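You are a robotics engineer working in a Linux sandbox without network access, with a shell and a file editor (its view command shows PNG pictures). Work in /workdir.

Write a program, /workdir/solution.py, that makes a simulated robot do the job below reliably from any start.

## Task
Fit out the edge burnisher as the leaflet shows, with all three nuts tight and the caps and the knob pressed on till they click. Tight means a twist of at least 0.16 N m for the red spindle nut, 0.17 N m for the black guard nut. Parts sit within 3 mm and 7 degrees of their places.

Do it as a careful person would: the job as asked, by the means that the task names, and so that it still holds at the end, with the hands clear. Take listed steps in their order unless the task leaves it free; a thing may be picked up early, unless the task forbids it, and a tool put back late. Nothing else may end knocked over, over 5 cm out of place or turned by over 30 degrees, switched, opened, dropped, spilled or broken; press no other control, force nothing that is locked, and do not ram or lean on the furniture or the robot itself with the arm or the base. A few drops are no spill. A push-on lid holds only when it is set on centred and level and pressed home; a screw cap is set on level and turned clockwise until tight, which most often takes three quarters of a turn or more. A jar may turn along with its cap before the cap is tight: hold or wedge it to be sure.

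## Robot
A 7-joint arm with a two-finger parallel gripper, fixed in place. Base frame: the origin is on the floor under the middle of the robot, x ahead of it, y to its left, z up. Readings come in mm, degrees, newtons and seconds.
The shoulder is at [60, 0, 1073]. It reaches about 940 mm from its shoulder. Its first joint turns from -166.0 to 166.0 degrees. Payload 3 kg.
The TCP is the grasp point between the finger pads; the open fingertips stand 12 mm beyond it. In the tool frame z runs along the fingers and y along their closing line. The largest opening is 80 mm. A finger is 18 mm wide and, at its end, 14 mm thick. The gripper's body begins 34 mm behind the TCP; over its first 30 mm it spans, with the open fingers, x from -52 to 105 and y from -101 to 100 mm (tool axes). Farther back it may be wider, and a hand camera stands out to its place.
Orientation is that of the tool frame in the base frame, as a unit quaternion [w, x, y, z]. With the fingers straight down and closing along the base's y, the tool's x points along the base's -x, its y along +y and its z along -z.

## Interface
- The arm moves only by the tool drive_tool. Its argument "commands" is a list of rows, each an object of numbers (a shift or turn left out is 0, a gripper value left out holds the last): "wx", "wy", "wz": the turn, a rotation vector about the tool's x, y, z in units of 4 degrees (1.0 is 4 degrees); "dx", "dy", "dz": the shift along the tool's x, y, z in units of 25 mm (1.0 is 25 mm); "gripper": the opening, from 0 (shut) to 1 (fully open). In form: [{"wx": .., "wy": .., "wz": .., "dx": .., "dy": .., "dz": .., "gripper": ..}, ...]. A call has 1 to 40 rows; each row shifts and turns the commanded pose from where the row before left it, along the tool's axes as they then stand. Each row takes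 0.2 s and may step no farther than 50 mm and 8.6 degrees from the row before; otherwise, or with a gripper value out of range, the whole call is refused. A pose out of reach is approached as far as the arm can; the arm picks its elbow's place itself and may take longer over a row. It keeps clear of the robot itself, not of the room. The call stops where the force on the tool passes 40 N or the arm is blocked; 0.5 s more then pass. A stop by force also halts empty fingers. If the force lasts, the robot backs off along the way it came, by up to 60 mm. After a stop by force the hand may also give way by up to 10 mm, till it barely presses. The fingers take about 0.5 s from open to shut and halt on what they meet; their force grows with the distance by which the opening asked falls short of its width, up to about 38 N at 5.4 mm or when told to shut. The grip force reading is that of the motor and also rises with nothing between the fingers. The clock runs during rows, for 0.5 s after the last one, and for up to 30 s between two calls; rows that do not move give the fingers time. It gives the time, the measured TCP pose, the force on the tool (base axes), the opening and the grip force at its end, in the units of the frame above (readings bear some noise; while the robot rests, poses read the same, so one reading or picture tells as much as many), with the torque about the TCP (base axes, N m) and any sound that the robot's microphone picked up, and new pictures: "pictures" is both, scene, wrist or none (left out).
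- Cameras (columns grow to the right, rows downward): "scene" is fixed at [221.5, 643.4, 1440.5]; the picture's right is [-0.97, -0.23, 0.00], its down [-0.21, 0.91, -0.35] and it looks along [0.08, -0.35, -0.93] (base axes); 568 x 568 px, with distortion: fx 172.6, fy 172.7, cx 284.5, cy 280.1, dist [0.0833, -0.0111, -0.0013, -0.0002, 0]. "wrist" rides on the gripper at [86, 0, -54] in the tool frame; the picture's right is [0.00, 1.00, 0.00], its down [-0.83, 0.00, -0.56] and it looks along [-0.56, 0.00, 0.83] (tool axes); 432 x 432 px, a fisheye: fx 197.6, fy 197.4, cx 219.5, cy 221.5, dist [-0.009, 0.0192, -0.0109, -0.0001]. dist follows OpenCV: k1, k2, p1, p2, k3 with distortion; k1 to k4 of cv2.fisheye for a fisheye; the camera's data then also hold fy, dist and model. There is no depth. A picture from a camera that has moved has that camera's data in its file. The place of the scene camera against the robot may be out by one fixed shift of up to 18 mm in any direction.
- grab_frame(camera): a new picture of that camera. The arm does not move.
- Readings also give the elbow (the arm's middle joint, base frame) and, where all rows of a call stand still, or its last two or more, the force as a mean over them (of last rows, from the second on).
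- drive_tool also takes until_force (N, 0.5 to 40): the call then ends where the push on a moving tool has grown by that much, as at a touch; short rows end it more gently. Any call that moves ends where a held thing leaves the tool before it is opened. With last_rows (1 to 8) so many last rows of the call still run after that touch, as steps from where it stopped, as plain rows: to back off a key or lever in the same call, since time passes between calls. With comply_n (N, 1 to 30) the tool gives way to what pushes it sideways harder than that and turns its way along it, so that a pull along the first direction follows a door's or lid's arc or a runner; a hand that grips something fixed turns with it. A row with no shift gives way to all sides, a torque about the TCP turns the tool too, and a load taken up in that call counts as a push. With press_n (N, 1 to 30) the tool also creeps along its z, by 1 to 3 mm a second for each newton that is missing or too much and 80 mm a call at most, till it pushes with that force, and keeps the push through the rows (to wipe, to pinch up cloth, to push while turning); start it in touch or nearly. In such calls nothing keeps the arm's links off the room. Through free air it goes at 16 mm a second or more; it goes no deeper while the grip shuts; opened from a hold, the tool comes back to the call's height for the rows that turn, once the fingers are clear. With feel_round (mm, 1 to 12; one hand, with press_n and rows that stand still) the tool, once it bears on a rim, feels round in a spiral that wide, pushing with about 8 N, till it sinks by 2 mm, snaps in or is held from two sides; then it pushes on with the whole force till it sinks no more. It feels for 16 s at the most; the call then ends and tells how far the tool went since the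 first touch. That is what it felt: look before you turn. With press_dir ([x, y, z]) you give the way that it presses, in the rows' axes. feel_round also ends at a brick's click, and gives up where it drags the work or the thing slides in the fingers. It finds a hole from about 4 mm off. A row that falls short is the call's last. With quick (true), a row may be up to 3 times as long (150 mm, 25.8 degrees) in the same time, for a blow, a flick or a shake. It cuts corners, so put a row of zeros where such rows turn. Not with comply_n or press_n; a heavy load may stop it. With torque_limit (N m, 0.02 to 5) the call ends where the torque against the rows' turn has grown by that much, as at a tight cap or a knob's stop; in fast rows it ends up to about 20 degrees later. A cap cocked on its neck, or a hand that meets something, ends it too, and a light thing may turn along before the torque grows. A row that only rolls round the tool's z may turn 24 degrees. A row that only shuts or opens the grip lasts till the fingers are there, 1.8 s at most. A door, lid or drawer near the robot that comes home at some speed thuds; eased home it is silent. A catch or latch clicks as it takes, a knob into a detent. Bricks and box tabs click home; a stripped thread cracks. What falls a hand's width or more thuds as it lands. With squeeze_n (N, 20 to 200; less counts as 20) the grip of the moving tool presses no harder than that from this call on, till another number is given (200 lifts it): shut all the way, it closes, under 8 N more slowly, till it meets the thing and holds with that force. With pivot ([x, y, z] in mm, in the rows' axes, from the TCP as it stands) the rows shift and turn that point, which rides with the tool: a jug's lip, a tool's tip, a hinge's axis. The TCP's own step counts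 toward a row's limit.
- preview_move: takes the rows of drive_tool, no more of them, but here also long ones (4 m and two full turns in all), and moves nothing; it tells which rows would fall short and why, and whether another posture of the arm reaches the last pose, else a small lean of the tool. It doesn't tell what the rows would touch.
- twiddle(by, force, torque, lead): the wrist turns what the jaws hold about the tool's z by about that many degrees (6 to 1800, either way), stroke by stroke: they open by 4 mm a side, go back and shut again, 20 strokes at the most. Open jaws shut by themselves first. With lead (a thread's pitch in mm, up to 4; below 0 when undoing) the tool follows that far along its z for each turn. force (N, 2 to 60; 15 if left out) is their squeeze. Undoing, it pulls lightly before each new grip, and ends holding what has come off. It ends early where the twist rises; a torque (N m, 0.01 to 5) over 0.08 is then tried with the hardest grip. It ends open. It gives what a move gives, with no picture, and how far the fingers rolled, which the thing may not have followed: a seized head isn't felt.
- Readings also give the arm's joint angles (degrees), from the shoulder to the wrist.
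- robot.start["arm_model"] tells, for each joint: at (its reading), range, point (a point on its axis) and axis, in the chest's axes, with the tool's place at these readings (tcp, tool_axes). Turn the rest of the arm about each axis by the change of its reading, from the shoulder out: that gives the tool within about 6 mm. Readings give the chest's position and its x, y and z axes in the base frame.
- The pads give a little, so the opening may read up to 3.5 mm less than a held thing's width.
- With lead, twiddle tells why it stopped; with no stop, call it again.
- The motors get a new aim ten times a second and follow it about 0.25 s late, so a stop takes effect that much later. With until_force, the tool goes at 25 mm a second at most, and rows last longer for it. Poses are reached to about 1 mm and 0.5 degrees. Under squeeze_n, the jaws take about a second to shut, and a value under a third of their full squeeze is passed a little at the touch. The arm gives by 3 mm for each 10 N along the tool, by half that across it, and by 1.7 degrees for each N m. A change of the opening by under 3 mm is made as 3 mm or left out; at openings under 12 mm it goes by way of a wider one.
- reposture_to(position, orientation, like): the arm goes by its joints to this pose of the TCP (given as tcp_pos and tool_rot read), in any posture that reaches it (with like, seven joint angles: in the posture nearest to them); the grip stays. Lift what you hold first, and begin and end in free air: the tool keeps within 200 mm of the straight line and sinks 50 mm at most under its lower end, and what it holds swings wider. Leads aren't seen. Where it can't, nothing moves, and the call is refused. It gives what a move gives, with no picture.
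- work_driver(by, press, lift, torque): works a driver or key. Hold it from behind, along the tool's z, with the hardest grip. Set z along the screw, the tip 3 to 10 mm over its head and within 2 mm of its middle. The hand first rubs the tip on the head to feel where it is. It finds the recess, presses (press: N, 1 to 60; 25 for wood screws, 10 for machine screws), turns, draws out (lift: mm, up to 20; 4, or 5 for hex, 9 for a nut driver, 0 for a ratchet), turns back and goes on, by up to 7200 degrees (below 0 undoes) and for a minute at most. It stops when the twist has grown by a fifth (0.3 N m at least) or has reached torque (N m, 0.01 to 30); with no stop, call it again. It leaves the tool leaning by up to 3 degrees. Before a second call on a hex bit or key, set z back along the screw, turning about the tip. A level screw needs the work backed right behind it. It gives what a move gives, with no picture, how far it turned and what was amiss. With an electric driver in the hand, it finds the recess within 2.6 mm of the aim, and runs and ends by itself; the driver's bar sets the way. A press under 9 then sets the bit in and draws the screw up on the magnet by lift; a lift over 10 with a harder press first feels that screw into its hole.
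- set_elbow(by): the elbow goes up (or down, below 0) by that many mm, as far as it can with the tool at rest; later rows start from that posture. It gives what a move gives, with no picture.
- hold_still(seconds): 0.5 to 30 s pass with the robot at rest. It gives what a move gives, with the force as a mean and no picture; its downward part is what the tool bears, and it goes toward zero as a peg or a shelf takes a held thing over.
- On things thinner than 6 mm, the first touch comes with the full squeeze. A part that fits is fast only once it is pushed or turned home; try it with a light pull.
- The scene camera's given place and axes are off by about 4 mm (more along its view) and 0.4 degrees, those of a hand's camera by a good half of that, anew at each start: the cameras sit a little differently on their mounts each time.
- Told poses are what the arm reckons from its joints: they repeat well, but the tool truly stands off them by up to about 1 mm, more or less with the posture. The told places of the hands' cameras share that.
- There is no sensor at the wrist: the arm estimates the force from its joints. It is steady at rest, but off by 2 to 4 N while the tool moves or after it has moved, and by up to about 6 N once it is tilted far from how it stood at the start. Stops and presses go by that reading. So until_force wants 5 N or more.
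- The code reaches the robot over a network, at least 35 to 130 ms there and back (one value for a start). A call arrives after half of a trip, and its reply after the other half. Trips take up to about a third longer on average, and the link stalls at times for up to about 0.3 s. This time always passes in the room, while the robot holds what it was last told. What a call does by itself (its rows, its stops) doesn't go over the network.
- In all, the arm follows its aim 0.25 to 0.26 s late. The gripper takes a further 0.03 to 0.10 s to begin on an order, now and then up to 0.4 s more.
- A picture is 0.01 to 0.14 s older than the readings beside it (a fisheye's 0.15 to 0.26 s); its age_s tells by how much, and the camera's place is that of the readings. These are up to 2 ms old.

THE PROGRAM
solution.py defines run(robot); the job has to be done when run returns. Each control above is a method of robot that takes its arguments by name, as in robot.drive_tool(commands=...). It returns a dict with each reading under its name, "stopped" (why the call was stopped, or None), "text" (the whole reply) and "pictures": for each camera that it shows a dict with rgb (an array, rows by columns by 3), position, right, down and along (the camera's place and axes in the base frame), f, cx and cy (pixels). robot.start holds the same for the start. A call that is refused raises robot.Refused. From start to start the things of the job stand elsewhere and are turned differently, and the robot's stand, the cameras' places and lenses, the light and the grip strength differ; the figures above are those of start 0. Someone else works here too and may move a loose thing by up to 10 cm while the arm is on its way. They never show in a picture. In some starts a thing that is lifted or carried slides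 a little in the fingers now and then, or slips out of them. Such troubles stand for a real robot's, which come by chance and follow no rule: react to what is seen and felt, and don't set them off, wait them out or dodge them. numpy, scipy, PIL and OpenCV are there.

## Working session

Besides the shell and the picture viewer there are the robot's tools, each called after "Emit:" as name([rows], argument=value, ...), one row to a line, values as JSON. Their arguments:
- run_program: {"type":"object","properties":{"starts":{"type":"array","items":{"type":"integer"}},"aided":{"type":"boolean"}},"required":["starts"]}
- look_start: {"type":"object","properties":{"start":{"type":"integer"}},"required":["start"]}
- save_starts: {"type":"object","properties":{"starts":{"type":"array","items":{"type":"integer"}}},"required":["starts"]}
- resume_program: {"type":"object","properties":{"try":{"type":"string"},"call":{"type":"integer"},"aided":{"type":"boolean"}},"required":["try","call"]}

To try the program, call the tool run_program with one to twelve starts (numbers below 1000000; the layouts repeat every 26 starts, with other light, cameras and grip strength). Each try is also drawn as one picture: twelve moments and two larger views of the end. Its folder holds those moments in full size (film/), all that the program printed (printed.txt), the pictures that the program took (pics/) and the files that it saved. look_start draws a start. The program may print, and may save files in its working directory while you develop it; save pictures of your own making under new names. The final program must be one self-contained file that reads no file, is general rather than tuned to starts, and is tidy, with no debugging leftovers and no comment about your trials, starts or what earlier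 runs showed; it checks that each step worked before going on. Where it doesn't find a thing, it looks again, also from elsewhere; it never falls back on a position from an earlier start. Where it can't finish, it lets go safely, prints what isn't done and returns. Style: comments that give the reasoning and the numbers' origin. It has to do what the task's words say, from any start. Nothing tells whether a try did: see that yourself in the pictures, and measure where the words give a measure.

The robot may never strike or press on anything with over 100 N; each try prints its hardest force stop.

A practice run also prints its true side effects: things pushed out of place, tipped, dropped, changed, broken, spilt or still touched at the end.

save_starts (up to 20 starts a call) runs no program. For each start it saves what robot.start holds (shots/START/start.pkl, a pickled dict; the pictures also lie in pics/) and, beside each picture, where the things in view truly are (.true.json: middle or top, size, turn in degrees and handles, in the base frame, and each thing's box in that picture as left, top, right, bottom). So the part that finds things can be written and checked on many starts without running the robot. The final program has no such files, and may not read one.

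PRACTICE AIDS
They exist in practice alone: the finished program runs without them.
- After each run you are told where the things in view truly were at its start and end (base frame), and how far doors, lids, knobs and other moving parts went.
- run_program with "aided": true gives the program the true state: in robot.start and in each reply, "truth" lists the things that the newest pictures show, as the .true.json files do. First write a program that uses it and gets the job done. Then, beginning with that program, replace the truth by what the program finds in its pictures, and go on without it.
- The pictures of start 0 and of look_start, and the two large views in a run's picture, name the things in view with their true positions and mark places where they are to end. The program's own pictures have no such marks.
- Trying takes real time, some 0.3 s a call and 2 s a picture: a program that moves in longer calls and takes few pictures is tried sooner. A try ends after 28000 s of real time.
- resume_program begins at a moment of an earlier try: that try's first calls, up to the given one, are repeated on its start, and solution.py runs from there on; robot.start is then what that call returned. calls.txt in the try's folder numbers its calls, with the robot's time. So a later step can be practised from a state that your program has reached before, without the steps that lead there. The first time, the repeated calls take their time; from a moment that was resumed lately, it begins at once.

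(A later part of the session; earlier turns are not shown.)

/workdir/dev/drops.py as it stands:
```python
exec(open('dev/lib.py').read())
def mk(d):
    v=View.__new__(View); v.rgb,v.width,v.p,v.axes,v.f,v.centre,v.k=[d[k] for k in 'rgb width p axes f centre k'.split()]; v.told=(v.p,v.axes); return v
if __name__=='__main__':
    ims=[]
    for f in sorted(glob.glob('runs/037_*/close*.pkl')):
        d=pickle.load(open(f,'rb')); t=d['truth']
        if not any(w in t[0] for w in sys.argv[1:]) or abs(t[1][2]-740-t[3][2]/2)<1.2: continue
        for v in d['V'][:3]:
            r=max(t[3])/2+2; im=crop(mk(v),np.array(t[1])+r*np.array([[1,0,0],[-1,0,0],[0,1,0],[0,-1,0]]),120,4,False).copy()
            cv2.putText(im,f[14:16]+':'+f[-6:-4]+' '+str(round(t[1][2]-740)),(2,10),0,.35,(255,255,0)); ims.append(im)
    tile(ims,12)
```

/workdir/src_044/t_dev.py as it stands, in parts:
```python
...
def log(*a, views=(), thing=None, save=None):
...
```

```bash
cd /workdir; sed -n 250,282p src/g_job.py; cat src/c_view.py; cat src/t_dev.py; cat dev/tr.sh dev/off.py dev/ed.py
```

```text
                pick = max(self.bench.poses([part], hold, lean, [t for t in things if t is not part]), key=lambda pose: pose.score)
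                after = lean - np.sign(lean) * turn
                hold = Grip(0, 0, max(kind.depth - fingertip(after) - 3, 1.5), range(0, 360, 10), grip.width)
                parking = pick.score > 0 and self.parking(ground, hold, after)
                if parking:
                    return Plan(pick.score, grip, lean, pick, parking[1])
        return None

    def fitting(self, way):
        """A test of whether a part can be taken along `way`."""
        return lambda part, things: self.best_plan(part, way, part.kind.grips[:1], things).score > 0

    def move_aside(self, part, onward=None, busy=()):
        """Sets a part down on open bench; with `onward`, at a spot that passes this test."""
        kind = part.kind
        rough = [kind.rough_grips(skew, high) for skew in range(0, 10 if kind.round else 50, 10) for high in (False, True)]
        for grips in (kind.grips, *rough):
            for spot in self.free_spots(part) if self.make_plan(part, [], grips, busy) else ():
                others = [t for t in self.bench.things if t is not part]
                if onward and not onward(spot, others):
                    continue
                plan = self.best_plan(part, [spot], grips, others)
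                if plan.score > 0:
                    log('ASIDE', kind.name, getattr(kind, 'turn', 0), 'pass', (kind.grips, *rough).index(grips), plan.grip[:3], 'lean', plan.lean, plan.pick.score, self.burnisher.local(part.p))
                    self.pick(part, plan)
                    spot.pose[3] = yaw_and_lean(plan.place.axes)[0] + self.held.yaw
                    self.set_down(spot)
                    if plan.grip.rough:
                        self.look_closer(spot)
                    return spot
        raise Trouble(f"the hand cannot get at the {part.kind.name}")

    # ---- handling


# ---------------------------------------------------------------- pictures

class View:
    """One picture from the wrist camera, taken with the fingers `width` apart."""

    def __init__(self, shot, width):
        self.rgb, self.width = shot["rgb"], width
        u, _, vt = np.linalg.svd(np.array([shot["right"], shot["down"], shot["along"]], float).T)
        self.told = np.array(shot["position"], float), u @ vt
        self.p, self.axes = self.told
        self.f = np.array([shot["f"], shot["fy"]])
        self.centre = np.array([shot["cx"], shot["cy"]])
        self.k = np.array(shot["dist"], float)

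    def remount(self, mount):
        """Applies the camera's shift (mm) and turn (degrees) on its mount, in its own axes."""
        p, axes = self.told
        self.p = p + axes @ mount[:3]
        self.axes = axes @ Rotation.from_rotvec(mount[3:], degrees=True).as_matrix()
        return self

    def seen_from(self, origin, axes):
        """The same picture, with its camera given in another frame."""
        view = copy.copy(self)
        view.p, view.axes = (self.p - origin) @ axes, axes.T @ self.axes
        return view

    def project(self, points):
        q = (points - self.p) @ self.axes
        r = np.hypot(q[..., 0], q[..., 1]) + 1e-9
        t = np.arctan2(r, q[..., 2])
        t2, k = t * t, self.k
        return q[..., :2] * (t * (1 + t2 * (k[0] + t2 * (k[1] + t2 * (k[2] + t2 * k[3])))) / r)[..., None] * self.f + self.centre

    def on_level(self, pixels, z):
        """Where the rays through these pixels meet the level z."""
        matrix = np.array([[self.f[0], 0, self.centre[0]], [0, self.f[1], self.centre[1]], [0, 0, 1]])
        xy = cv2.fisheye.undistortPoints(np.asarray(pixels, float).reshape(-1, 1, 2), matrix, self.k)[:, 0]
        rays = np.c_[xy, np.ones(len(xy))] @ self.axes.T
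        return self.p + rays * ((z - self.p[2]) / np.minimum(rays[:, 2], -1e-3))[:, None]

    def clear(self, pixels):
        """Which pixels show the room: inside the lens's circle, and off the fingers and the hand's body."""
        u, v = pixels[..., 0] - self.centre[0], pixels[..., 1] - self.centre[1]
        between = (abs(u) < 0.82 * self.width - 3) & (v < 112)
        return (np.hypot(u, v + 5) < 204) & ((v < 36) | between)

    def sample(self, image, pixels, how=cv2.INTER_LINEAR):
        grid = pixels.reshape(-1, pixels.shape[-2], 2).astype(np.float32)
        return cv2.remap(image, grid, None, how).reshape(pixels.shape[:-1] + image.shape[2:])

    @cached_property
    def tones(self):
        """The picture on a scale that weighs dark and bright edges more alike."""
        return np.sqrt(cv2.GaussianBlur(self.rgb.astype(np.float32), (0, 0), 0.6) + 4)

    @cached_property
    def gradients(self):
        return [cv2.Sobel(self.tones, -1, 1 - i, i, scale=1 / 8) for i in (0, 1)]

    @cached_property
    def colours(self):
        """Per pixel, against the bench's wood: log of red/green, of blue/green, and of brightness.
        The wood is the commonest warm colour in sight, so this takes out the camera's cast, and its
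        brightness is taken locally, which takes out soft shadows."""
        logs = np.log(cv2.GaussianBlur(self.rgb.astype(np.float32), (0, 0), 0.7) + 6)
        tint, bright = logs[..., [0, 2]] - logs[..., [1]], logs[..., 1]
        room = self.clear(np.dstack(np.indices(bright.shape)[::-1]))
        hand = np.median(tint[-50:-25, 170:270], (0, 1))        # the hand's body is a neutral grey
        seen = tint[room]
        wood = hand + [0.095, -0.14]                            # and the wood is this much warmer
        for radius in (0.12, 0.06):
            near = np.linalg.norm(seen - wood, axis=1) < radius
            wood = np.median(seen[near], 0) if near.sum() > 500 else wood
        tint = tint - wood
        weight = (room & (np.linalg.norm(tint, axis=2) < 0.07)).astype(np.float32) + 1e-4
        local = cv2.GaussianBlur(bright * weight, (0, 0), 9) / cv2.GaussianBlur(weight, (0, 0), 9)
        return np.dstack([tint, bright - local]).astype(np.float32)

    @cached_property
    def foreign(self):
        """From 0 on wood to 1 on anything else. The grain strays by about 0.04 in tint."""
        return np.clip(np.linalg.norm(self.colours / np.float32([0.1, 0.11, 0.6]), axis=2) * 1.4 - 0.8, 0, 1)

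    @cached_property
    def green(self):
        """Which pixels have the colour of the burnisher's housing."""
        red, blue = self.colours[..., 0], self.colours[..., 1]
        return (red < -0.2) & (red + 0.8 * blue < -0.12)

    def trace(self, points, tangents):
        """The pixels of an outline, and the directions along and across it."""
        pixels = self.project(points)
        along = unit(self.project(points + 0.3 * tangents) - pixels)
        return pixels, along, along[..., ::-1] * [1, -1]

    def edges(self, points, tangents, reach):
        """For points of an outline: the strongest edge within `reach` pixels across it,
        the direction across, and a weight that is zero where there is no edge."""
        pixels, along, across = self.trace(points, tangents)
        steps = np.arange(-reach - 1, reach + 1.01, 0.5)
        line = pixels[:, None] + steps[:, None] * across[:, None]
        profile = sum(self.sample(self.tones, line + s * along[:, None], cv2.INTER_CUBIC) for s in (-1, 0, 1)) / 3
        slope = np.linalg.norm(profile[:, 2:] - profile[:, :-2], axis=2)
        n, i = np.arange(len(points)), np.argmax(slope[:, 1:-1], 1) + 1
        a, b, c = slope[n, i - 1], slope[n, i], slope[n, i + 1]
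        offset = steps[i + 1] + 0.25 * (a - c) / np.minimum(a - 2 * b + c, -1e-6)
        good = (b >= a) & (b >= c) & (b > 0.2) & self.clear(pixels)
        return pixels + across * np.where(good, offset, 0)[:, None], across, np.where(good, np.minimum(b, 1.5) / 1.5, 0)


# ---------------------------------------------------------------- fitting outlines to pictures
# An outline is an array of points with their tangents, n x 6.

def circle(x, y, z, radius, n=24):
    c, s = np.cos(np.arange(n) * 2 * np.pi / n), np.sin(np.arange(n) * 2 * np.pi / n)
    return np.c_[x + radius * c, y + radius * s, z + 0 * c, -s, c, 0 * c]


def line(a, b, n):
    a, b = np.array(a, float), np.array(b, float)
    return np.c_[a + (np.arange(n)[:, None] + 0.5) / n * (b - a), np.tile(unit(b - a), (n, 1))]


def flanks(eye, x, y, low, high, radius, n=8):
    """The two sides of an upright cylinder as seen from `eye`."""
    gap = eye - [x, y, 0]
    spread = math.degrees(math.acos(min(1.0, radius / (flat(gap) + 1e-6))))
    feet = [[x, y, 0] + radius * heading(bearing(gap) + s * spread) for s in (1, -1)]
    return np.vstack([line(at_height(f, low), at_height(f, high), n) for f in feet])


def turned(pose):
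    """The axes of a pose (x, y, z, yaw, tilt about the base's x, tilt about its y)."""
    tilt = Rotation.from_rotvec(pose[..., [4, 5, 3]] * [1, 1, 0], degrees=True)
    return (tilt * Rotation.from_rotvec(pose[..., 3:4] * UP, degrees=True)).as_matrix()


def contrast(views, outline, usual, poses):
    """For poses that lie close to a usual one: how much contrast the outline runs along."""
    axes, score = turned(poses).transpose(0, 2, 1), np.zeros(len(poses))
    for view in views:
        shape = outline((view.p - usual[:3]) @ turned(usual))
        shape = shape[view.clear(view.project(shape[:, :3] @ turned(usual).T + usual[:3]))]
        if len(shape):
            pixels, _, across = view.trace(shape[:, :3] @ axes + poses[:, None, :3], shape[:, 3:] @ axes)
            slope = sum(view.sample(g, pixels) * across[..., [i]] for i, g in enumerate(view.gradients))
            score += np.sqrt(np.linalg.norm(slope, axis=-1)).sum(1)
    return score


def fit(views, outline, pose, leeway, reaches=(1.5, 1.5), mount=None):
    """Moves a thing's outline onto the edges in the views. `outline(eye)` gives it in the thing's own
    frame, `leeway` how far each number of the pose is expected to be off (0 holds it). With `mount`,
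    the camera's mount is fitted too. Returns the pose (and mount), and the share of the outline
    that found an edge within 0.7 pixels, a weak edge counting for less."""
    start = np.r_[pose, [] if mount is None else mount].astype(float)
    leeway = np.r_[leeway, [] if mount is None else [8, 8, 8, 1, 1, 1]].astype(float)
    loose, x, share = np.flatnonzero(leeway), start.copy(), 0.0

    def misses(x, found):
        axes, out = turned(x), []
        for view, (points, edge, across, _) in zip(views, found):
            if mount is not None:
                view.remount(x[6:])
            out.append(dot(view.project(points @ axes.T + x[:3]) - edge, across))
        return np.concatenate(out)

    for reach in reaches:
        axes, found, in_sight = turned(x), [], 0
        for view in views:
            if mount is not None:
                view.remount(x[6:])
            shape = outline((view.p - x[:3]) @ axes)
            points = shape[:, :3] @ axes.T + x[:3]
            found.append((shape[:, :3], *view.edges(points, shape[:, 3:] @ axes.T, reach)))
            in_sight += view.clear(view.project(points)).sum()
        strength = np.concatenate([f[3] for f in found])
        miss = misses(x, found)
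        slopes = np.stack([(misses(x + 0.02 * np.eye(len(x))[i], found) - miss) / 0.02 for i in loose], 1)
        step = np.zeros(len(loose))
        for scale in np.geomspace(reach, reach / 5, 6):
            # Cauchy weights shed the edges of other things. A point counts as good to half a pixel.
            weight = 4 * strength / (1 + ((miss + slopes @ step) / scale) ** 2)
            step = np.linalg.solve(slopes.T * weight @ slopes + np.diag(leeway[loose] ** -2.0),
                                   (start - x)[loose] / leeway[loose] ** 2 - slopes.T * weight @ miss)
        x[loose] += step
        share = strength[abs(misses(x, found)) < 0.7].sum() / max(in_sight, 20)
    return x, share

import pickle, traceback, os
SEEN = []; LAST = {}; TRUTH = []; JOB = None; NPIC = 0; CALLS = 0; STEP = ''
def fmt(a):
    if isinstance(a, (np.ndarray, list, tuple)) and len(a) and not isinstance(a[0], str): return '[' + ' '.join(f'{float(v):.2f}'.rstrip('0').rstrip('.') for v in a) + ']'
    return f'{a:.2f}' if isinstance(a, (float, np.floating)) else str(a)
def log(*a, views=(), thing=None, save=None):
    global NPIC
    tag = ''
    if save:
        pickle.dump(dict(V=[dict(rgb=v.rgb, width=v.width, p=v.p, axes=v.axes, f=v.f, centre=v.centre, k=v.k) for v in save[0]], left=len(JOB.steps), fixed=[(t.kind.name, t.pose.copy()) for t in JOB.bench.fixed], loose=[(t.kind.name, t.pose.copy()) for t in JOB.bench.loose], truth=dict(LAST)), open(f's{CALLS:04d}.pkl', 'wb'))
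    for v in views[:1]:
        pickle.dump(dict(rgb=v.rgb, width=v.width, p=v.p, axes=v.axes, f=v.f, centre=v.centre, k=v.k, kind=thing.kind.name, pose=thing.pose.copy(), tag=a[0], truth=TRUTH, tcp=JOB.arm.measured()), open(f'p{NPIC:03d}.pkl', 'wb')); tag = f'p{NPIC:03d}'; NPIC += 1
        key = {'spindle nut': 'spindle nut', 'guard': 'yellow', 'axle cap': ' cap', 'dark wheel': 'dark', 'pale wheel': 'pale', 'burnisher': 'zzz'}.get(thing.kind.name, thing.kind.name)
        at = JOB.arm.measured()[0]; c = sorted((np.linalg.norm(t[1] - at), t[1]) for t in TRUTH if key in t[0] and t[1])
        if c:
            mid = thing.world([0, 0, thing.kind.height / 2])
            if a[0] in ('held', 'check', 'carried'): o, fr = JOB.hand_frame(); mid = o + fr @ mid
            a = a + ('ERR', np.round(mid - c[0][1], 1))
    if a[0] == 'found': pickle.dump(dict(fixed=[t.pose for t in JOB.bench.fixed], loose=[(t.kind.name, t.pose.copy()) for t in JOB.bench.loose], spots=JOB.bench.spots, shoulder=JOB.arm.shoulder), open('world.pkl', 'wb'))
    LOG.write(f"{JOB.arm.reply['time']:.0f} c{CALLS} {tag} " + ' '.join(map(fmt, a)) + '\n'); LOG.flush()
class Spy:
    def __init__(s, robot): s.r = robot
    def __getattr__(s, n):
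        f = getattr(s.r, n)
        if n in ('start', 'Refused'): return f
        def call(**k):
            global CALLS
            CALLS += 1; r = f(**k)
            if r.get('truth'): TRUTH[:] = [(t['name'], t.get('centre'), t.get('yaw'), t.get('size')) for t in r['truth']]
            for t in r.get('truth') or []:
                c = t.get('centre')
                if c: LAST[t['name'], tuple(np.round(np.array(c) / 6))] = (CALLS, c, t.get('yaw'))
                if c and not any(n_ == t['name'] and np.linalg.norm(np.subtract(c, c_)) < 3.5 for n_, c_ in SEEN):
                    first = sum(n_ == t['name'] for n_, c_ in SEEN) < (2 if any(w in t['name'] for w in ('guide', 'cap', 'guard nut')) else 1)
                    SEEN.append((t['name'], c))
                    if not first and np.linalg.norm(np.subtract(c, JOB.arm.measured()[0])) > 110: log('NEW', t['name'], c, t.get('size'), 'tcp', JOB.arm.measured()[0].round())
            if r.get('stopped') and 'as much as was asked' not in r['stopped'] and 'amount asked' not in r['stopped']: log('STOPPED', n, r['stopped'][:200])
            for l in r['text'].split('\n'):
                if l.startswith('heard'): log(l)
            if n == 'twiddle' or 'feel_round' in k: log('TEXT', ' | '.join(l for l in r['text'].split('\n') if not l.startswith(('tool_rot', 'joint', 'elbow', 'chest', 'time')))[:600])
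            return r
        return call
def run(robot):
    global JOB, LOG
    LOG = open('log.txt', 'w'); JOB = Job(Spy(robot))
    try: JOB.run()
    except Exception: print(traceback.format_exc()[-300:]); log(traceback.format_exc())
for d in runs/$1_start*; do echo "--- $d"; grep "DROPPED\|ASIDE\|GAVEUP\|TROUBLE\|passed its limit\|Traceback" $d/log.txt | grep -v "dropped for a test\|0 pass 0" | sed 's/ at \[.*//; s/stopped in row [0-9]*: //' | cut -d' ' -f2- | cut -c1-130 | awk '{k=$0; sub(/^c[0-9]+/,"",k); if (k!=p) print; p=k}'; done
exec(open('dev/drops.py').read().split("if __name__")[0])
np.set_printoptions(precision=1,suppress=True,linewidth=200)
def log(*a,**k): pass
KINDS={k.name:k for k in KIT+[BLOCK,BURNISHER,LEAFLET]}
def load(f):
    d=pickle.load(open(f,'rb')); w=pickle.load(open(f.rsplit('/',1)[0]+'/world.pkl','rb'))
    job=Job.__new__(Job); arm=job.arm=Arm.__new__(Arm); arm.shoulder=w['shoulder']; job.bench=B=Bench(arm); B.spots=w['spots']
    def T(n,p): t=Thing(KINDS[n],p[:3]); t.pose=p.copy(); return t
    B.fixed=[T(*x) for x in d['fixed']]; B.loose=[T(*x) for x in d['loose']]; job.burnisher=B.fixed[0]; job.steps=STEPS[-d['left']:]; job.held=None
    return job,[mk(v) for v in d['V']],d,w
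def edit(p,*pairs):
    s=open(p).read()
    for a,b in pairs:
        assert s.count(a)==1,(p,a[:60],s.count(a))
        s=s.replace(a,b)
    open(p,'w').write(s)
def method(p,name,text):
    import re
    s=open(p).read(); m=re.search(r'^    def %s\(.*?(?=^\n*(    def |    # ----|    @|\S)|\Z)'%name,s,re.S|re.M); assert m,name
    open(p,'w').write(s[:m.start()]+text.lstrip('\n')+s[m.end():])
```

```bash
cd /workdir; sh dev/tr.sh 048 | cut -c1-220 | head -80
```

```text
--- runs/048_start68
c69  TROUBLE dust pan: the held thing left the tool
c413  TROUBLE guard nut: the held thing left the tool
c639  ASIDE guard nut 45 pass 0 [0 1.97 1.5] lean 0 18.50 [266.76 -98.55 -60]
c644  TROUBLE guard nut: the guard nut is not where it was
c941  TROUBLE guide axle: the guide axle is not seen on its seat
c998  STOPPED drive_tool the force on the tool passed its limit at 70 N (the readings are from after the stop); the commanded pose
c998  TROUBLE guide axle: the force on the tool passed its limit at 70 N (the readings are from after the stop)
c1047  STOPPED drive_tool the force on the tool passed its limit at 71 N (the readings are from after the stop); the commanded pos
c1047  TROUBLE guide axle: the force on the tool passed its limit at 71 N (the readings are from after the stop)
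c1113  TROUBLE guide axle: the held thing left the tool
c1206  TROUBLE guide axle: the guide axle does not go on
c1265  ASIDE guide axle 98 pass 0 [0 -6.49 1.5] lean 46 9.20 [120.51 -131.38 -60]
c1283  ASIDE guide axle 98 pass 0 [0 3.41 1.5] lean 0 13.62 [54.69 -134.96 -60]
c1295  TROUBLE guide axle: the held thing left the tool
c1409  ASIDE guide axle 98 pass 0 [0 3.41 1.5] lean 22 17.76 [-208.42 -44.26 -60]
c1439  TROUBLE guide axle: the held thing left the tool
c1673  TROUBLE speed knob: the hand met something over the speed knob
--- runs/048_start69
c182  TROUBLE spacer: the held thing left the tool
c396  TROUBLE guard nut: the held thing left the tool
c785  TROUBLE guide axle: the guide axle does not go on
--- runs/048_start83
c718  TROUBLE axle cap: the hand met something over the axle cap
--- runs/048_start85
c612  TROUBLE guide axle: the guide axle does not go on
c735  TROUBLE guide spool: the held thing left the tool
c879  TROUBLE axle cap: the hand met something over the axle cap
--- runs/048_start87
c81  TROUBLE dust pan: the held thing left the tool
c359  ASIDE guard 0 pass 3 [-1.22 0.89 68] lean 46 14.61 [448.34 79.66 -60]
--- runs/048_start88
c88  TROUBLE drive collar: the held thing left the tool
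c190  TROUBLE spacer: the held thing left the tool
c591  TROUBLE guard nut: the held thing left the tool
c626  TROUBLE guard nut: the hand cannot get at the guard nut
--- runs/048_start89
c734  TROUBLE axle cap: the hand met something over the axle cap
--- runs/048_start90
c743  TROUBLE axle cap: the hand met something over the axle cap
--- runs/048_start91
c774  TROUBLE guide axle: the guide axle is not seen on its seat
c808  TROUBLE guide axle: a pose is out of reach
--- runs/048_start92
c772  TROUBLE axle cap: the hand met something over the axle cap
c908  TROUBLE wax socket: the held thing left the tool
--- runs/048_start93
--- runs/048_start94
c174  TROUBLE spacer: the spacer has been moved
```

```bash
cd /workdir; for s in 83 89 90 92; do echo "-- $s"; grep -B5 -A1 "met something" runs/048_start$s/log.txt | cut -c1-260; done; echo; grep -h -B12 -A1 "does not go on" runs/048_start{68,69,85}/log.txt | cut -c1-330
```

```text
-- 83
1520 c707  press 22 lean 0 z -1.42 ['heard: snap'] F [-3.3 -1.9 23.5]
1523 c710 p079 height 0.00 0.58 0.82 ERR [-0.5 0.3 0.4]
1523 c710  == axle cap
1531 c713 p080 look axle cap share 0.84 colour 0.42 moved [-0.47 0.13 0 0 0 0] ERR [212.6 -45.7 -100.4]
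1536 c717 p081 near 0.81 0.71 ERR [212.6 -45.7 -100.4]
1539 c718  TROUBLE axle cap: the hand met something over the axle cap at [729.6 294.3 752.71] [85.03 0.05] [18.4 58.4 6.9 76.2 -8 46.4 -57.3]
1539 c718  == axle cap
-- 89
1548 c723  press 22 lean 0 z -1.62 ['heard: snap'] F [0.5 -1.1 21.4]
1551 c726 p083 height 0.00 0.51 0.82 ERR [-0.5 1 0.7]
1551 c726  == axle cap
1557 c729 p084 look axle cap share 0.84 colour 0.45 moved [-0.35 0.08 0 0 0 0] ERR [216.1 -46.7 -100.4]
1562 c733 p085 near 0.66 0.61 ERR [216.1 -46.7 -100.4]
1566 c734  TROUBLE axle cap: the hand met something over the axle cap at [733.14 293.34 752] [84.94 0] [23.6 58.6 -0.1 75.4 0.3 46.2 -61.5]
1566 c734  == axle cap
-- 90
1534 c732  press 22 lean 0 z -1.76 ['heard: snap'] F [-3.3 0.7 22.5]
1536 c735 p080 height 0.00 0.55 0.76 ERR [0.2 0.6 0.9]
1536 c735  == axle cap
1542 c738 p081 look axle cap share 0.76 colour 0.41 moved [-0.14 1.49 0 0 0 0] ERR [-107.3 -213.7 -100.4]
1547 c742 p082 near 0.67 0.67 ERR [-107.3 -213.7 -100.4]
1550 c743  TROUBLE axle cap: the hand met something over the axle cap at [548.69 -338.74 752.41] [9.93 0.23] [-24.9 39.4 -9.1 114.6 12.2 27.4 -52.8]
1550 c743  == axle cap
-- 92
1650 c761  press 15 lean 0 z -1.96 ['heard: snap'] F [-2.7 1 15.3]
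1653 c764 p087 height 0.00 0.73 0.45 ERR [-92.3 213 101.4]
1653 c764  == axle cap
1660 c767 p088 look axle cap share 0.83 colour 0.55 moved [-0.33 0.1 0 0 0 0] ERR [-1.4 -0.6 0.6]
1664 c771 p089 near 0.79 0.53 ERR [-1.4 -0.6 0.6]
1668 c772  TROUBLE axle cap: the hand met something over the axle cap at [596.65 61.45 751.5] [9.95 0.11] [16.8 34 -8.7 126.1 14.4 21 -13.8]
1668 c772  == axle cap

2630 c1189  aim [0.35 -0.2 9.51]
2632 c1190  down True [0.96 -0.01 10.51] F [5 -1.9 1.2]
2632 c1191  TEXT tcp_pos: [414.2, 442.7, 858.7] | contact_force: [0.9, -2.4, 6.6] | mean force: [3.5, -1.81, 5.5] | wrist_torque: [0.17, 0.05, -0.1] | gripper_width: 6.8 | grasp_force: 39.1 | the tool went since the first touch: [2.7, -2.3, -1.6] | stops so far: 2, the hardest at 71 N
2649 c1191  felt [4.54 0.92 8.21]
2650 c1192  down True [4.41 0.72 8.61] F [2.4 0.1 0.2]
2654 c1196 p102 check  w 6.80 ERR [-12.4 12.6 12.7]
2654 c1196  deck [-0.24 -0.41 0.22] 0.03
2662 c1202  aim [-0.11 0.04 9.73]
2664 c1203  down True [-0.92 0.48 9.93] F [1.8 -1.5 0.8]
2664 c1204  TEXT tcp_pos: [416.6, 441.0, 855.5] | contact_force: [0.2, -0.9, 8.3] | mean force: [1.99, -1.19, 5.47] | wrist_torque: [0.18, 0.37, -0.21] | gripper_width: 6.8 | grasp_force: 38.9 | the tool went since the first touch: [6.2, -5.0, -4.6] | stops so far: 2, the hardest at 71 N
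2681 c1204  felt [6.99 1.73 5.15]
2682 c1205  down True [7.49 1.26 4.34] F [0.6 -1.6 -1.3]
2683 c1206  TROUBLE guide axle: the guide axle does not go on at [416.6 441 864.7] [-224.92 -0.64] [40.4 21.3 10.3 124 -5.6 35 -80.5]
2683 c1206  == guide axle
--
1638 c770  down True [-0.16 0.85 -0.31] F [-1.7 -1.7 0.7]
1638 c771  STOPPED drive_tool stopped in row 10: it sank and bears again, or is held from two sides; the commanded pose is now the measured one
1638 c771  TEXT tcp_pos: [411.9, 442.3, 857.9] | contact_force: [-1.9, 0.3, -0.3] | mean force: [-2.14, -2.04, 7.19] | wrist_torque: [0.11, -0.09, 0.06] | gripper_width: 6.3 | grasp_force: 29.9 | the tool went since the first touch: [0.7, -5.2, -0.3] | stopped in row 10: it sank and bears again, or is held from two sides; the co
1645 c771  felt [3.75 -1.37 -0.51]
1646 c772  down True [3.5 -0.84 -0.91] F [-2.6 0 2]
1650 c776 p078 check  w 6.70 ERR [1 -1.9 16.8]
1650 c776  deck [-0.41 -0.19 -0.43] 0.03
1656 c781  aim [-0.19 -0.05 10.75]
1657 c782  down True [-0.17 0.89 8.35] F [-2.7 -0.3 -0.8]
1657 c783  TEXT tcp_pos: [411.4, 446.9, 864.3] | contact_force: [-1.5, -1.0, 5.2] | mean force: [-1.79, -1.01, 7.08] | wrist_torque: [0.06, -0.43, 0.13] | gripper_width: 7.1 | grasp_force: 30.1 | the tool went since the first touch: [-0.1, -0.3, -2.0]
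1674 c783  felt [0.41 0.94 6.35]
1675 c784  down True [0.11 -0.1 6.25] F [-1.5 -1.8 1.1]
1676 c785  TROUBLE guide axle: the guide axle does not go on at [411.4 446.9 874.2] [-234.17 12.32] [51.5 21.6 2.6 120.1 -17.9 43.8 -57.3]
1676 c785  == guide axle
--
1331 c597  aim [-0.01 0.19 5.05]
1333 c598  down True [0.1 0.45 5.05] F [0.8 -2.9 2.3]
1333 c599  TEXT tcp_pos: [480.7, 375.8, 853.8] | contact_force: [3.9, -2.3, 7.1] | mean force: [-1.05, -1.79, 8.95] | wrist_torque: [0.43, -0.14, 0.12] | gripper_width: 6.8 | grasp_force: 34.0 | the tool went since the first touch: [-1.6, -0.8, -1.4]
1350 c599  felt [-0.33 -0.7 3.35]
1351 c600  down True [-0.33 -0.14 3.15] F [0.4 -3.8 1.2]
1354 c604 p058 check  w 6.80 ERR [0.7 0.9 21.8]
1354 c604  deck [0.98 -0.61 0.37] 0.01
1359 c608  aim [0.01 0.05 3.65]
1360 c609  down True [-0.13 0.19 3.15] F [-0.9 -1.7 1.2]
1360 c610  TEXT tcp_pos: [481.5, 377.0, 854.0] | contact_force: [-1.7, -3.1, 7.9] | mean force: [-1.26, -2.31, 7.81] | wrist_torque: [0.19, 0.11, -0.11] | gripper_width: 6.2 | grasp_force: 34.1 | the tool went since the first touch: [-0.2, 0.3, 0.1]
1377 c610  felt [-0.42 0.6 3.25]
1378 c611  down True [-0.24 0.79 3.25] F [0 -2.6 0.4]
1379 c612  TROUBLE guide axle: the guide axle does not go on at [481.5 377 864] [-224.52 -0.04] [38.6 21 3.2 124.3 -2 34.8 -92.3]
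1379 c612  == guide axle
```

```bash
cd /workdir; for s in 69 85; do grep -B26 "does not go on" runs/048_start$s/log.txt | head -18| cut -c1-230; echo; done; ls runs/048_start83 | head -20; grep -n "^71[6-9]\|^ *71[6-9]" runs/048_start83/calls.txt | cut -c1-400
```

```text
1600 c742 p072 check  w 7.80 ERR [0.5 0.4 -0.7]
1600 c742  deck [-0.69 -0.42 -0.58] -0.03
1608 c749  aim [0.81 0.5 3.16]
1611 c750  down False [0.74 0.99 -18.64] F [-2.4 -1.4 3.5]
1613 c753 p073 height 0.00 0.39 0.76 ERR [-0 0.4 -0.3]
1613 c753  == guide axle
1618 c756 p074 look guide axle share 0.38 colour 0.34 moved [0.41 -0.52 0 0 0 0] ERR [0.2 -0.5 0]
1623 c760 p075 near 0.35 0.29 ERR [0.2 -0.5 0]
1627 c763 p076 grip z 740.29 w 8.00 lean 12 score 18.50 18.50 ERR [0.2 0.1 0.3]
1628 c765  NEW steel guide axle [409 446 939] [18 18 67] tcp [802 242 817]
1632 c766  NEW steel guide axle [410 446 819] [18 18 67] tcp [410 445 982]
1634 c767 p077 check SLID w 6.70 ERR [0.1 0.3 18.8]
1634 c767  deck [-0.98 -0.12 0.11] 0.00
1636 c769  aim [-0.13 0.17 2.59]
1638 c770  down True [-0.16 0.85 -0.31] F [-1.7 -1.7 0.7]
1638 c771  STOPPED drive_tool stopped in row 10: it sank and bears again, or is held from two sides; the commanded pose is now the measured one
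1638 c771  TEXT tcp_pos: [411.9, 442.3, 857.9] | contact_force: [-1.9, 0.3, -0.3] | mean force: [-2.14, -2.04, 7.19] | wrist_torque: [0.11, -0.09, 0.06] | gripper_width: 6.3 | grasp_force: 29.9 | the tool went since the first touc
1645 c771  felt [3.75 -1.37 -0.51]

1025 c464 p052 check  w 24.20
1025 c464  deck [0.59 -0.98 -0.28] -0.04
1026 c465  aim [-0.02 0.02 21.07]
1028 c466  down True [0.19 0.09 11.47] F [0.6 1 3.1]
1030 c468  stroke 105 [-194.96 25]
1308 c580  turns 6.61 z 0.34
1309 c582 p053 height 0.00 0.52 1.04
1309 c582  == guide axle
1316 c585 p054 look guide axle share 0.39 colour 1.24 moved [-0.74 0.64 0 0 0 0] ERR [0.1 0.8 0]
1320 c589 p055 near 0.33 0.48 ERR [0.1 0.8 0]
1324 c592 p056 grip z 746.36 w 7.80 lean 0 score 18.50 18.50 ERR [0 0.9 -0.6]
1326 c594  NEW steel guide axle [481 376 838] [18 18 67] tcp [600 227 822]
1330 c596 p057 check  w 6.80 ERR [0.5 0.9 23.8]
1330 c596  deck [0.99 -0.52 0.32] -0.00
1331 c597  aim [-0.01 0.19 5.05]
1333 c598  down True [0.1 0.45 5.05] F [0.8 -2.9 2.3]
1333 c599  TEXT tcp_pos: [480.7, 375.8, 853.8] | contact_force: [3.9, -2.3, 7.1] | mean force: [-1.05, -1.79, 8.95] | wrist_torque: [0.43, -0.14, 0.12] | gripper_width: 6.8 | grasp_force: 34.0 | the tool went since the first touch
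1350 c599  felt [-0.33 -0.7 3.35]

calls.txt
film
film.png
log.txt
p000.pkl
p001.pkl
p002.pkl
p003.pkl
p004.pkl
p005.pkl
p006.pkl
p007.pkl
p008.pkl
p009.pkl
p010.pkl
p011.pkl
p012.pkl
p013.pkl
p014.pkl
p015.pkl
716:716 1535.5 s drive_tool
717:717 1535.6 s grab_frame
718:718 1538.8 s drive_tool
719:719 1540.0 s drive_tool
```

```bash
cd /workdir; cat > /tmp/h.py <<'E'
import glob,re,collections,numpy as np
D=collections.defaultdict(list)
for f in glob.glob('runs/0[34]*_start*/log.txt'):
    k=None
    for l in open(f):
        if ' == ' in l: k=l.split(' == ')[1].strip()
        m=re.search(r'(p\d+) height (\S+) (\S+) (\S+) ERR \[(.*)\]',l)
        if m:
            e=np.array(m[5].split(),float)
            D[k].append((float(m[2]),float(m[3]),float(m[4]),np.linalg.norm(e),f[5:-8]+':'+m[1]))
for k,v in D.items():
    a=np.array([x[:4] for x in v]); 
    print(k,len(v),'share pct',np.percentile(a[:,1],[0,2,10,50]).round(2),'col',np.percentile(a[:,2],[50,90,98,100]).round(2))
    for x in v:
        if x[0] or not x[1]>(0.08 if x[2]<0.7 else 0.27): print('    ',x[:3],round(x[3],1),x[4])
E
python3 /tmp/h.py; cat dev/show.py; cat dev/py
```

```text
dust pan 12 share pct [0. 0. 0. 0.] col [0.62 0.73 0.75 0.75]
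     (0.0, 0.0, 0.65) 0.2 033_start33:p004
     (0.0, 0.0, 0.75) 1.2 033_start27:p007
     (0.0, 0.0, 0.55) 0.9 033_start34:p010
     (0.0, 0.0, 0.61) 0.5 033_start30:p007
     (0.0, 0.0, 0.55) 1.1 033_start37:p013
     (0.0, 0.0, 0.57) 1.3 033_start26:p016
     (0.0, 0.0, 0.69) 0.5 033_start35:p010
     (0.0, 0.0, 0.63) 0.2 033_start32:p013
     (0.0, 0.0, 0.73) 0.9 033_start29:p007
     (0.0, 0.0, 0.61) 0.2 033_start19:p013
     (0.0, 0.0, 0.6) 0.4 033_start28:p010
     (0.0, 0.0, 0.71) 1.1 033_start31:p006
drive collar 82 share pct [0.   0.   0.27 0.4 ] col [0.46 0.58 2.08 2.37]
     (0.0, 0.0, 1.91) 24.1 039_start44:p040
     (0.0, 0.0, 1.91) 24.1 039_start44:p042
     (0.0, 0.0, 1.52) 24.1 039_start44:p044
     (0.0, 0.0, 2.28) 24.1 039_start44:p046
     (0.0, 0.0, 1.95) 24.1 039_start44:p048
     (0.0, 0.0, 1.91) 24.1 039_start44:p050
     (0.0, 0.0, 1.9) 24.1 039_start44:p052
     (77.0, 0.03, 2.37) 58.6 043_start57:p015
felt wheel 74 share pct [0.32 0.62 0.67 0.72] col [0.91 0.98 1.01 1.04]
spacer 74 share pct [0.25 0.3  0.49 0.63] col [0.61 0.82 1.04 2.61]
     (0.0, 0.25, 0.97) 15.3 045_start84:p059
dark wheel 76 share pct [0.21 0.24 0.42 0.56] col [0.82 0.99 1.31 1.57]
     (0.0, 0.26, 1.51) 8.9 045_start82:p058
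     (0.0, 0.22, 1.06) 15.5 045_start84:p068
     (0.0, 0.21, 0.99) 16.1 045_start84:p069
     (0.0, 0.25, 1.06) 15.6 045_start84:p071
pale wheel 73 share pct [0.2  0.29 0.38 0.54] col [0.37 0.68 0.78 0.83]
top flange 79 share pct [0.1  0.12 0.19 0.6 ] col [0.89 1.06 1.13 1.32]
     (0.0, 0.2, 0.76) 15.7 045_start84:p093
     (0.0, 0.11, 1.07) 22.0 047_start84:p058
     (0.0, 0.1, 0.88) 22.5 047_start84:p062
     (0.0, 0.14, 0.87) 21.9 047_start84:p066
     (0.0, 0.17, 0.84) 21.7 047_start84:p070
     (0.0, 0.12, 0.89) 21.7 047_start84:p077
     (0.0, 0.17, 0.94) 21.6 047_start84:p084
     (0.0, 0.14, 0.83) 21.6 047_start84:p088
     (0.0, 0.14, 0.81) 21.6 047_start84:p092
spindle nut 73 share pct [0.41 0.43 0.49 0.58] col [0.53 0.71 0.93 0.96]
guard 74 share pct [0.28 0.32 0.36 0.42] col [4.54 4.76 4.79 4.8 ]
guard nut 45 share pct [0.25 0.29 0.34 0.43] col [1.08 1.5  1.61 1.68]
     (0.0, 0.25, 1.48) 457.2 048_start91:p060
guide axle 131 share pct [0.   0.05 0.25 0.33] col [0.78 0.95 1.56 2.63]
     (0.0, 0.21, 0.84) 0.5 048_start68:p084
     (0.0, 0.18, 0.71) 0.6 048_start68:p122
     (0.0, 0.26, 0.71) 0.4 036_start30:p061
     (0.0, 0.24, 0.87) 0.9 039_start33:p074
     (17.5, 0.06, 2.57) 63.6 043_start60:p092
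     (0.0, 0.26, 0.75) 0.6 048_start91:p070
     (0.0, 0.22, 0.87) 0.9 048_start91:p075
     (0.0, 0.27, 0.81) 0.8 045_start78:p123
     (18.5, 0.04, 2.63) 34.3 043_start41:p102
     (0.0, 0.0, 1.56) 150.1 039_start55:p083
     (0.0, 0.0, 1.56) 150.1 039_start55:p085
     (0.0, 0.23, 0.73) 1.3 044_start56:p061
     (0.0, 0.27, 0.88) 0.1 044_start65:p080
     (0.0, 0.26, 0.86) 0.7 047_start86:p111
     (0.0, 0.25, 0.72) 0.9 048_start90:p060
     (0.0, 0.22, 0.77) 0.7 043_start57:p113
     (0.0, 0.27, 0.78) 1.2 036_start33:p064
     (0.0, 0.26, 0.76) 0.4 036_start33:p069
     (0.0, 0.27, 0.85) 0.8 039_start39:p075
     (0.0, 0.25, 0.7) 0.6 036_start19:p067
     (0.0, 0.27, 0.82) 0.6 044_start68:p072
guide spool 122 share pct [0.19 0.4  0.47 0.55] col [0.4  0.73 0.82 1.91]
     (0.0, 0.19, 1.91) 8.6 047_start82:p122
axle cap 118 share pct [0.28 0.41 0.49 0.59] col [0.68 0.81 0.92 1.36]
wax socket 58 share pct [0.38 0.4  0.43 0.5 ] col [1.56 1.7  1.93 2.12]
wax stick 60 share pct [0.14 0.14 0.26 0.38] col [0.42 0.65 0.99 1.09]
     (0.0, 0.14, 1.09) 434.7 036_start33:p103
     (0.0, 0.17, 1.0) 434.9 036_start33:p104
     (0.0, 0.14, 0.92) 435.1 036_start33:p105
exec(open('dev/drops.py').read().split("if __name__")[0])
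ims=[]
for a in sys.argv[1:]:
    r,s,n=a.split(':'); d=pickle.load(open(f'runs/{r}_start{s}/p{int(n):03d}.pkl','rb')); v=mk(d); k=[k for k in KIT if k.name==d['kind']][0]; t=Thing(k,[0,0,0]); t.pose=d['pose']
    P=t.world(k.outline(t.local(v.p))[:,:3]); ims+=[crop(v,P,200,12,False),crop(v,P,200,12,True)]
tile(ims,6)
#!/bin/sh
cd /workdir; OMP_NUM_THREADS=1 OPENBLAS_NUM_THREADS=1 exec python3 "$@"
```

```bash
cd /workdir; grep -A22 "c591  TROUBLE" runs/048_start88/log.txt | cut -c1-230; grep -B6 "c591  TROUBLE" runs/048_start88/log.txt | cut -c1-230; ls runs/048_start88/s*.pkl; cat dev/stat2.py
```

```text
1298 c591  TROUBLE guard nut: stopped in row 4: the held thing left the tool at [872.3 199.4 945.6] [-175.01 21.92] [0.6 53.7 21.8 64.4 -28.6 44.6 -157.3]
1298 c591  == guard nut
1347 c626  survey
1347 c626  new guard nut 90 True [986.91 190.94 740 -45.06 0 0]
1347 c626  closer 1
1347 c626  resurvey 
1347 c626  TROUBLE guard nut: the hand cannot get at the guard nut at [248.81 559.4 980.09] [44.89 0.01] [70.9 13 0.4 115.5 -0.2 51.6 26.6]
1347 c626  == guard nut
1422 c660  survey
1422 c660  new guard nut 90 True [987.49 191.09 740 -45.06 0 0]
1422 c660  closer 1
1422 c660  resurvey 
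1422 c660  TROUBLE guard nut: the hand cannot get at the guard nut at [248.84 559.31 980] [44.97 0.04] [54.1 13.7 18 115.5 -5.3 51.7 30]
1422 c660  == guard nut
1495 c692  survey
1495 c692  new guard nut 90 True [987.25 190.99 740 -45.06 0 0]
1495 c692  closer 1
1495 c692  resurvey 
1495 c692  TROUBLE guard nut: the hand cannot get at the guard nut at [248.69 559.19 979.94] [44.94 -0.03] [64.8 12.9 6.9 115.9 -2.1 51.2 28]
1495 c692  == guard nut
1572 c724  survey
1572 c724  new guard nut 90 True [986.6 191.14 740 -45.06 0 0]
1572 c724  closer 1
1278 c579  == guard nut
1285 c582 p059 look guard nut share 0.86 colour 0.14 moved [-0.39 0.08 0 0 0 0]
1290 c586 p060 near 0.58 0.23
1296 c589 p061 grip z 740.62 w 23.70 lean 22 score 17.04 18.50
1297 c591  STOPPED drive_tool stopped in row 4: the held thing left the tool; the commanded pose is now the measured one
1297 c591  heard: thud
1298 c591  TROUBLE guard nut: stopped in row 4: the held thing left the tool at [872.3 199.4 945.6] [-175.01 21.92] [0.6 53.7 21.8 64.4 -28.6 44.6 -157.3]
runs/048_start88/s0053.pkl
runs/048_start88/s0121.pkl
runs/048_start88/s0225.pkl
runs/048_start88/s0626.pkl
runs/048_start88/s0660.pkl
runs/048_start88/s0692.pkl
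runs/048_start88/s0724.pkl
runs/048_start88/s0758.pkl
runs/048_start88/s0790.pkl
runs/048_start88/s0824.pkl
exec(open('dev/off.py').read())
import time
files=[sorted(glob.glob(d+'/s0*.pkl'))[0] for d in sorted(glob.glob('runs/044_start*'))]
def cases(seed):
    rng=np.random.default_rng(seed)
    for l in open(f'/tmp/s{seed}'):
        f=files[rng.integers(len(files))]; job,V,d,w=load(f); B=job.bench
        n=rng.integers(20); kind=STEPS[n].kind
        B.loose=[Thing(BLOCK,p[:3],p[3]) for nm,p in w['loose'] if nm=='block']
        B.fixed+= [job.seat(s,s.home) for s in STEPS[:n]]
        ks=[kind,*FALLS[kind]] if kind not in (AXLE,WAX) else FALLS[kind]; k=ks[rng.integers(len(ks))]
        pts=np.vstack([skin(x-a,x+a,y-b,y+b,lo,hi,4) if not r else circle(x,y,lo,r)[:,:3] for x,y,a,b,r,lo,hi in k.solids])
        while 1:
            part=Thing(k,job.burnisher.world([rng.uniform(-330,330),rng.uniform(-200,260),-60]),job.burnisher.yaw+(0 if k.round else rng.uniform(0,360)))
            g=[(np.max(gaps(t.local(part.world(pts)+0.5*UP),t.kind.solids),0).min(),t.kind.name) for t in B.things]
            if 0<min(g)[0]<6: break
        if l.startswith('-1'): yield job,part,l.strip()
def best(job,part,grips,leans=LEANS,extra=12):
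    B=job.bench; out=(-99,)
    for lean in leans:
        for g in grips:
            p=np.tile(part.world([g.x,g.y,g.tips+fingertip(lean)]),(len(g.yaws),1)); axes=np.array([hand_axes(part.yaw+y,lean) for y in g.yaws])
            ok=np.min([job.arm.posture(q,axes)[3] for q in (p,p*[1,1,0]+960*UP)],0)>2
            if ok.any():
                c=B.clearance(p[ok],axes[ok],min(80,g.width+extra),B.things); out=max(out,(round(float(c.max()),1),lean,round(float(np.array(g.yaws)[ok][c.argmax()]+part.yaw-job.burnisher.yaw)%360)))
    return out
if __name__=='__main__':
  for job,part,l in cases(int(sys.argv[1])):
    k=part.kind
    G=[g for s in ((0,) if k.round else (0,20,40)) for g in k.makeshift_grips(s)]
    top=[Grip(x,y,k.height-1,range(0,360,15),0) for x,y in ((0,0),(9,0),(-9,0),(0,9),(0,-9))]
    print(l[3:],'| grip',best(job,part,G,(0,15,-15,30,-30,46),6),'top',best(job,part,top,(0,15,-15,30,-30,46),0),round(flat(part.p-job.arm.shoulder)),flush=True)
```

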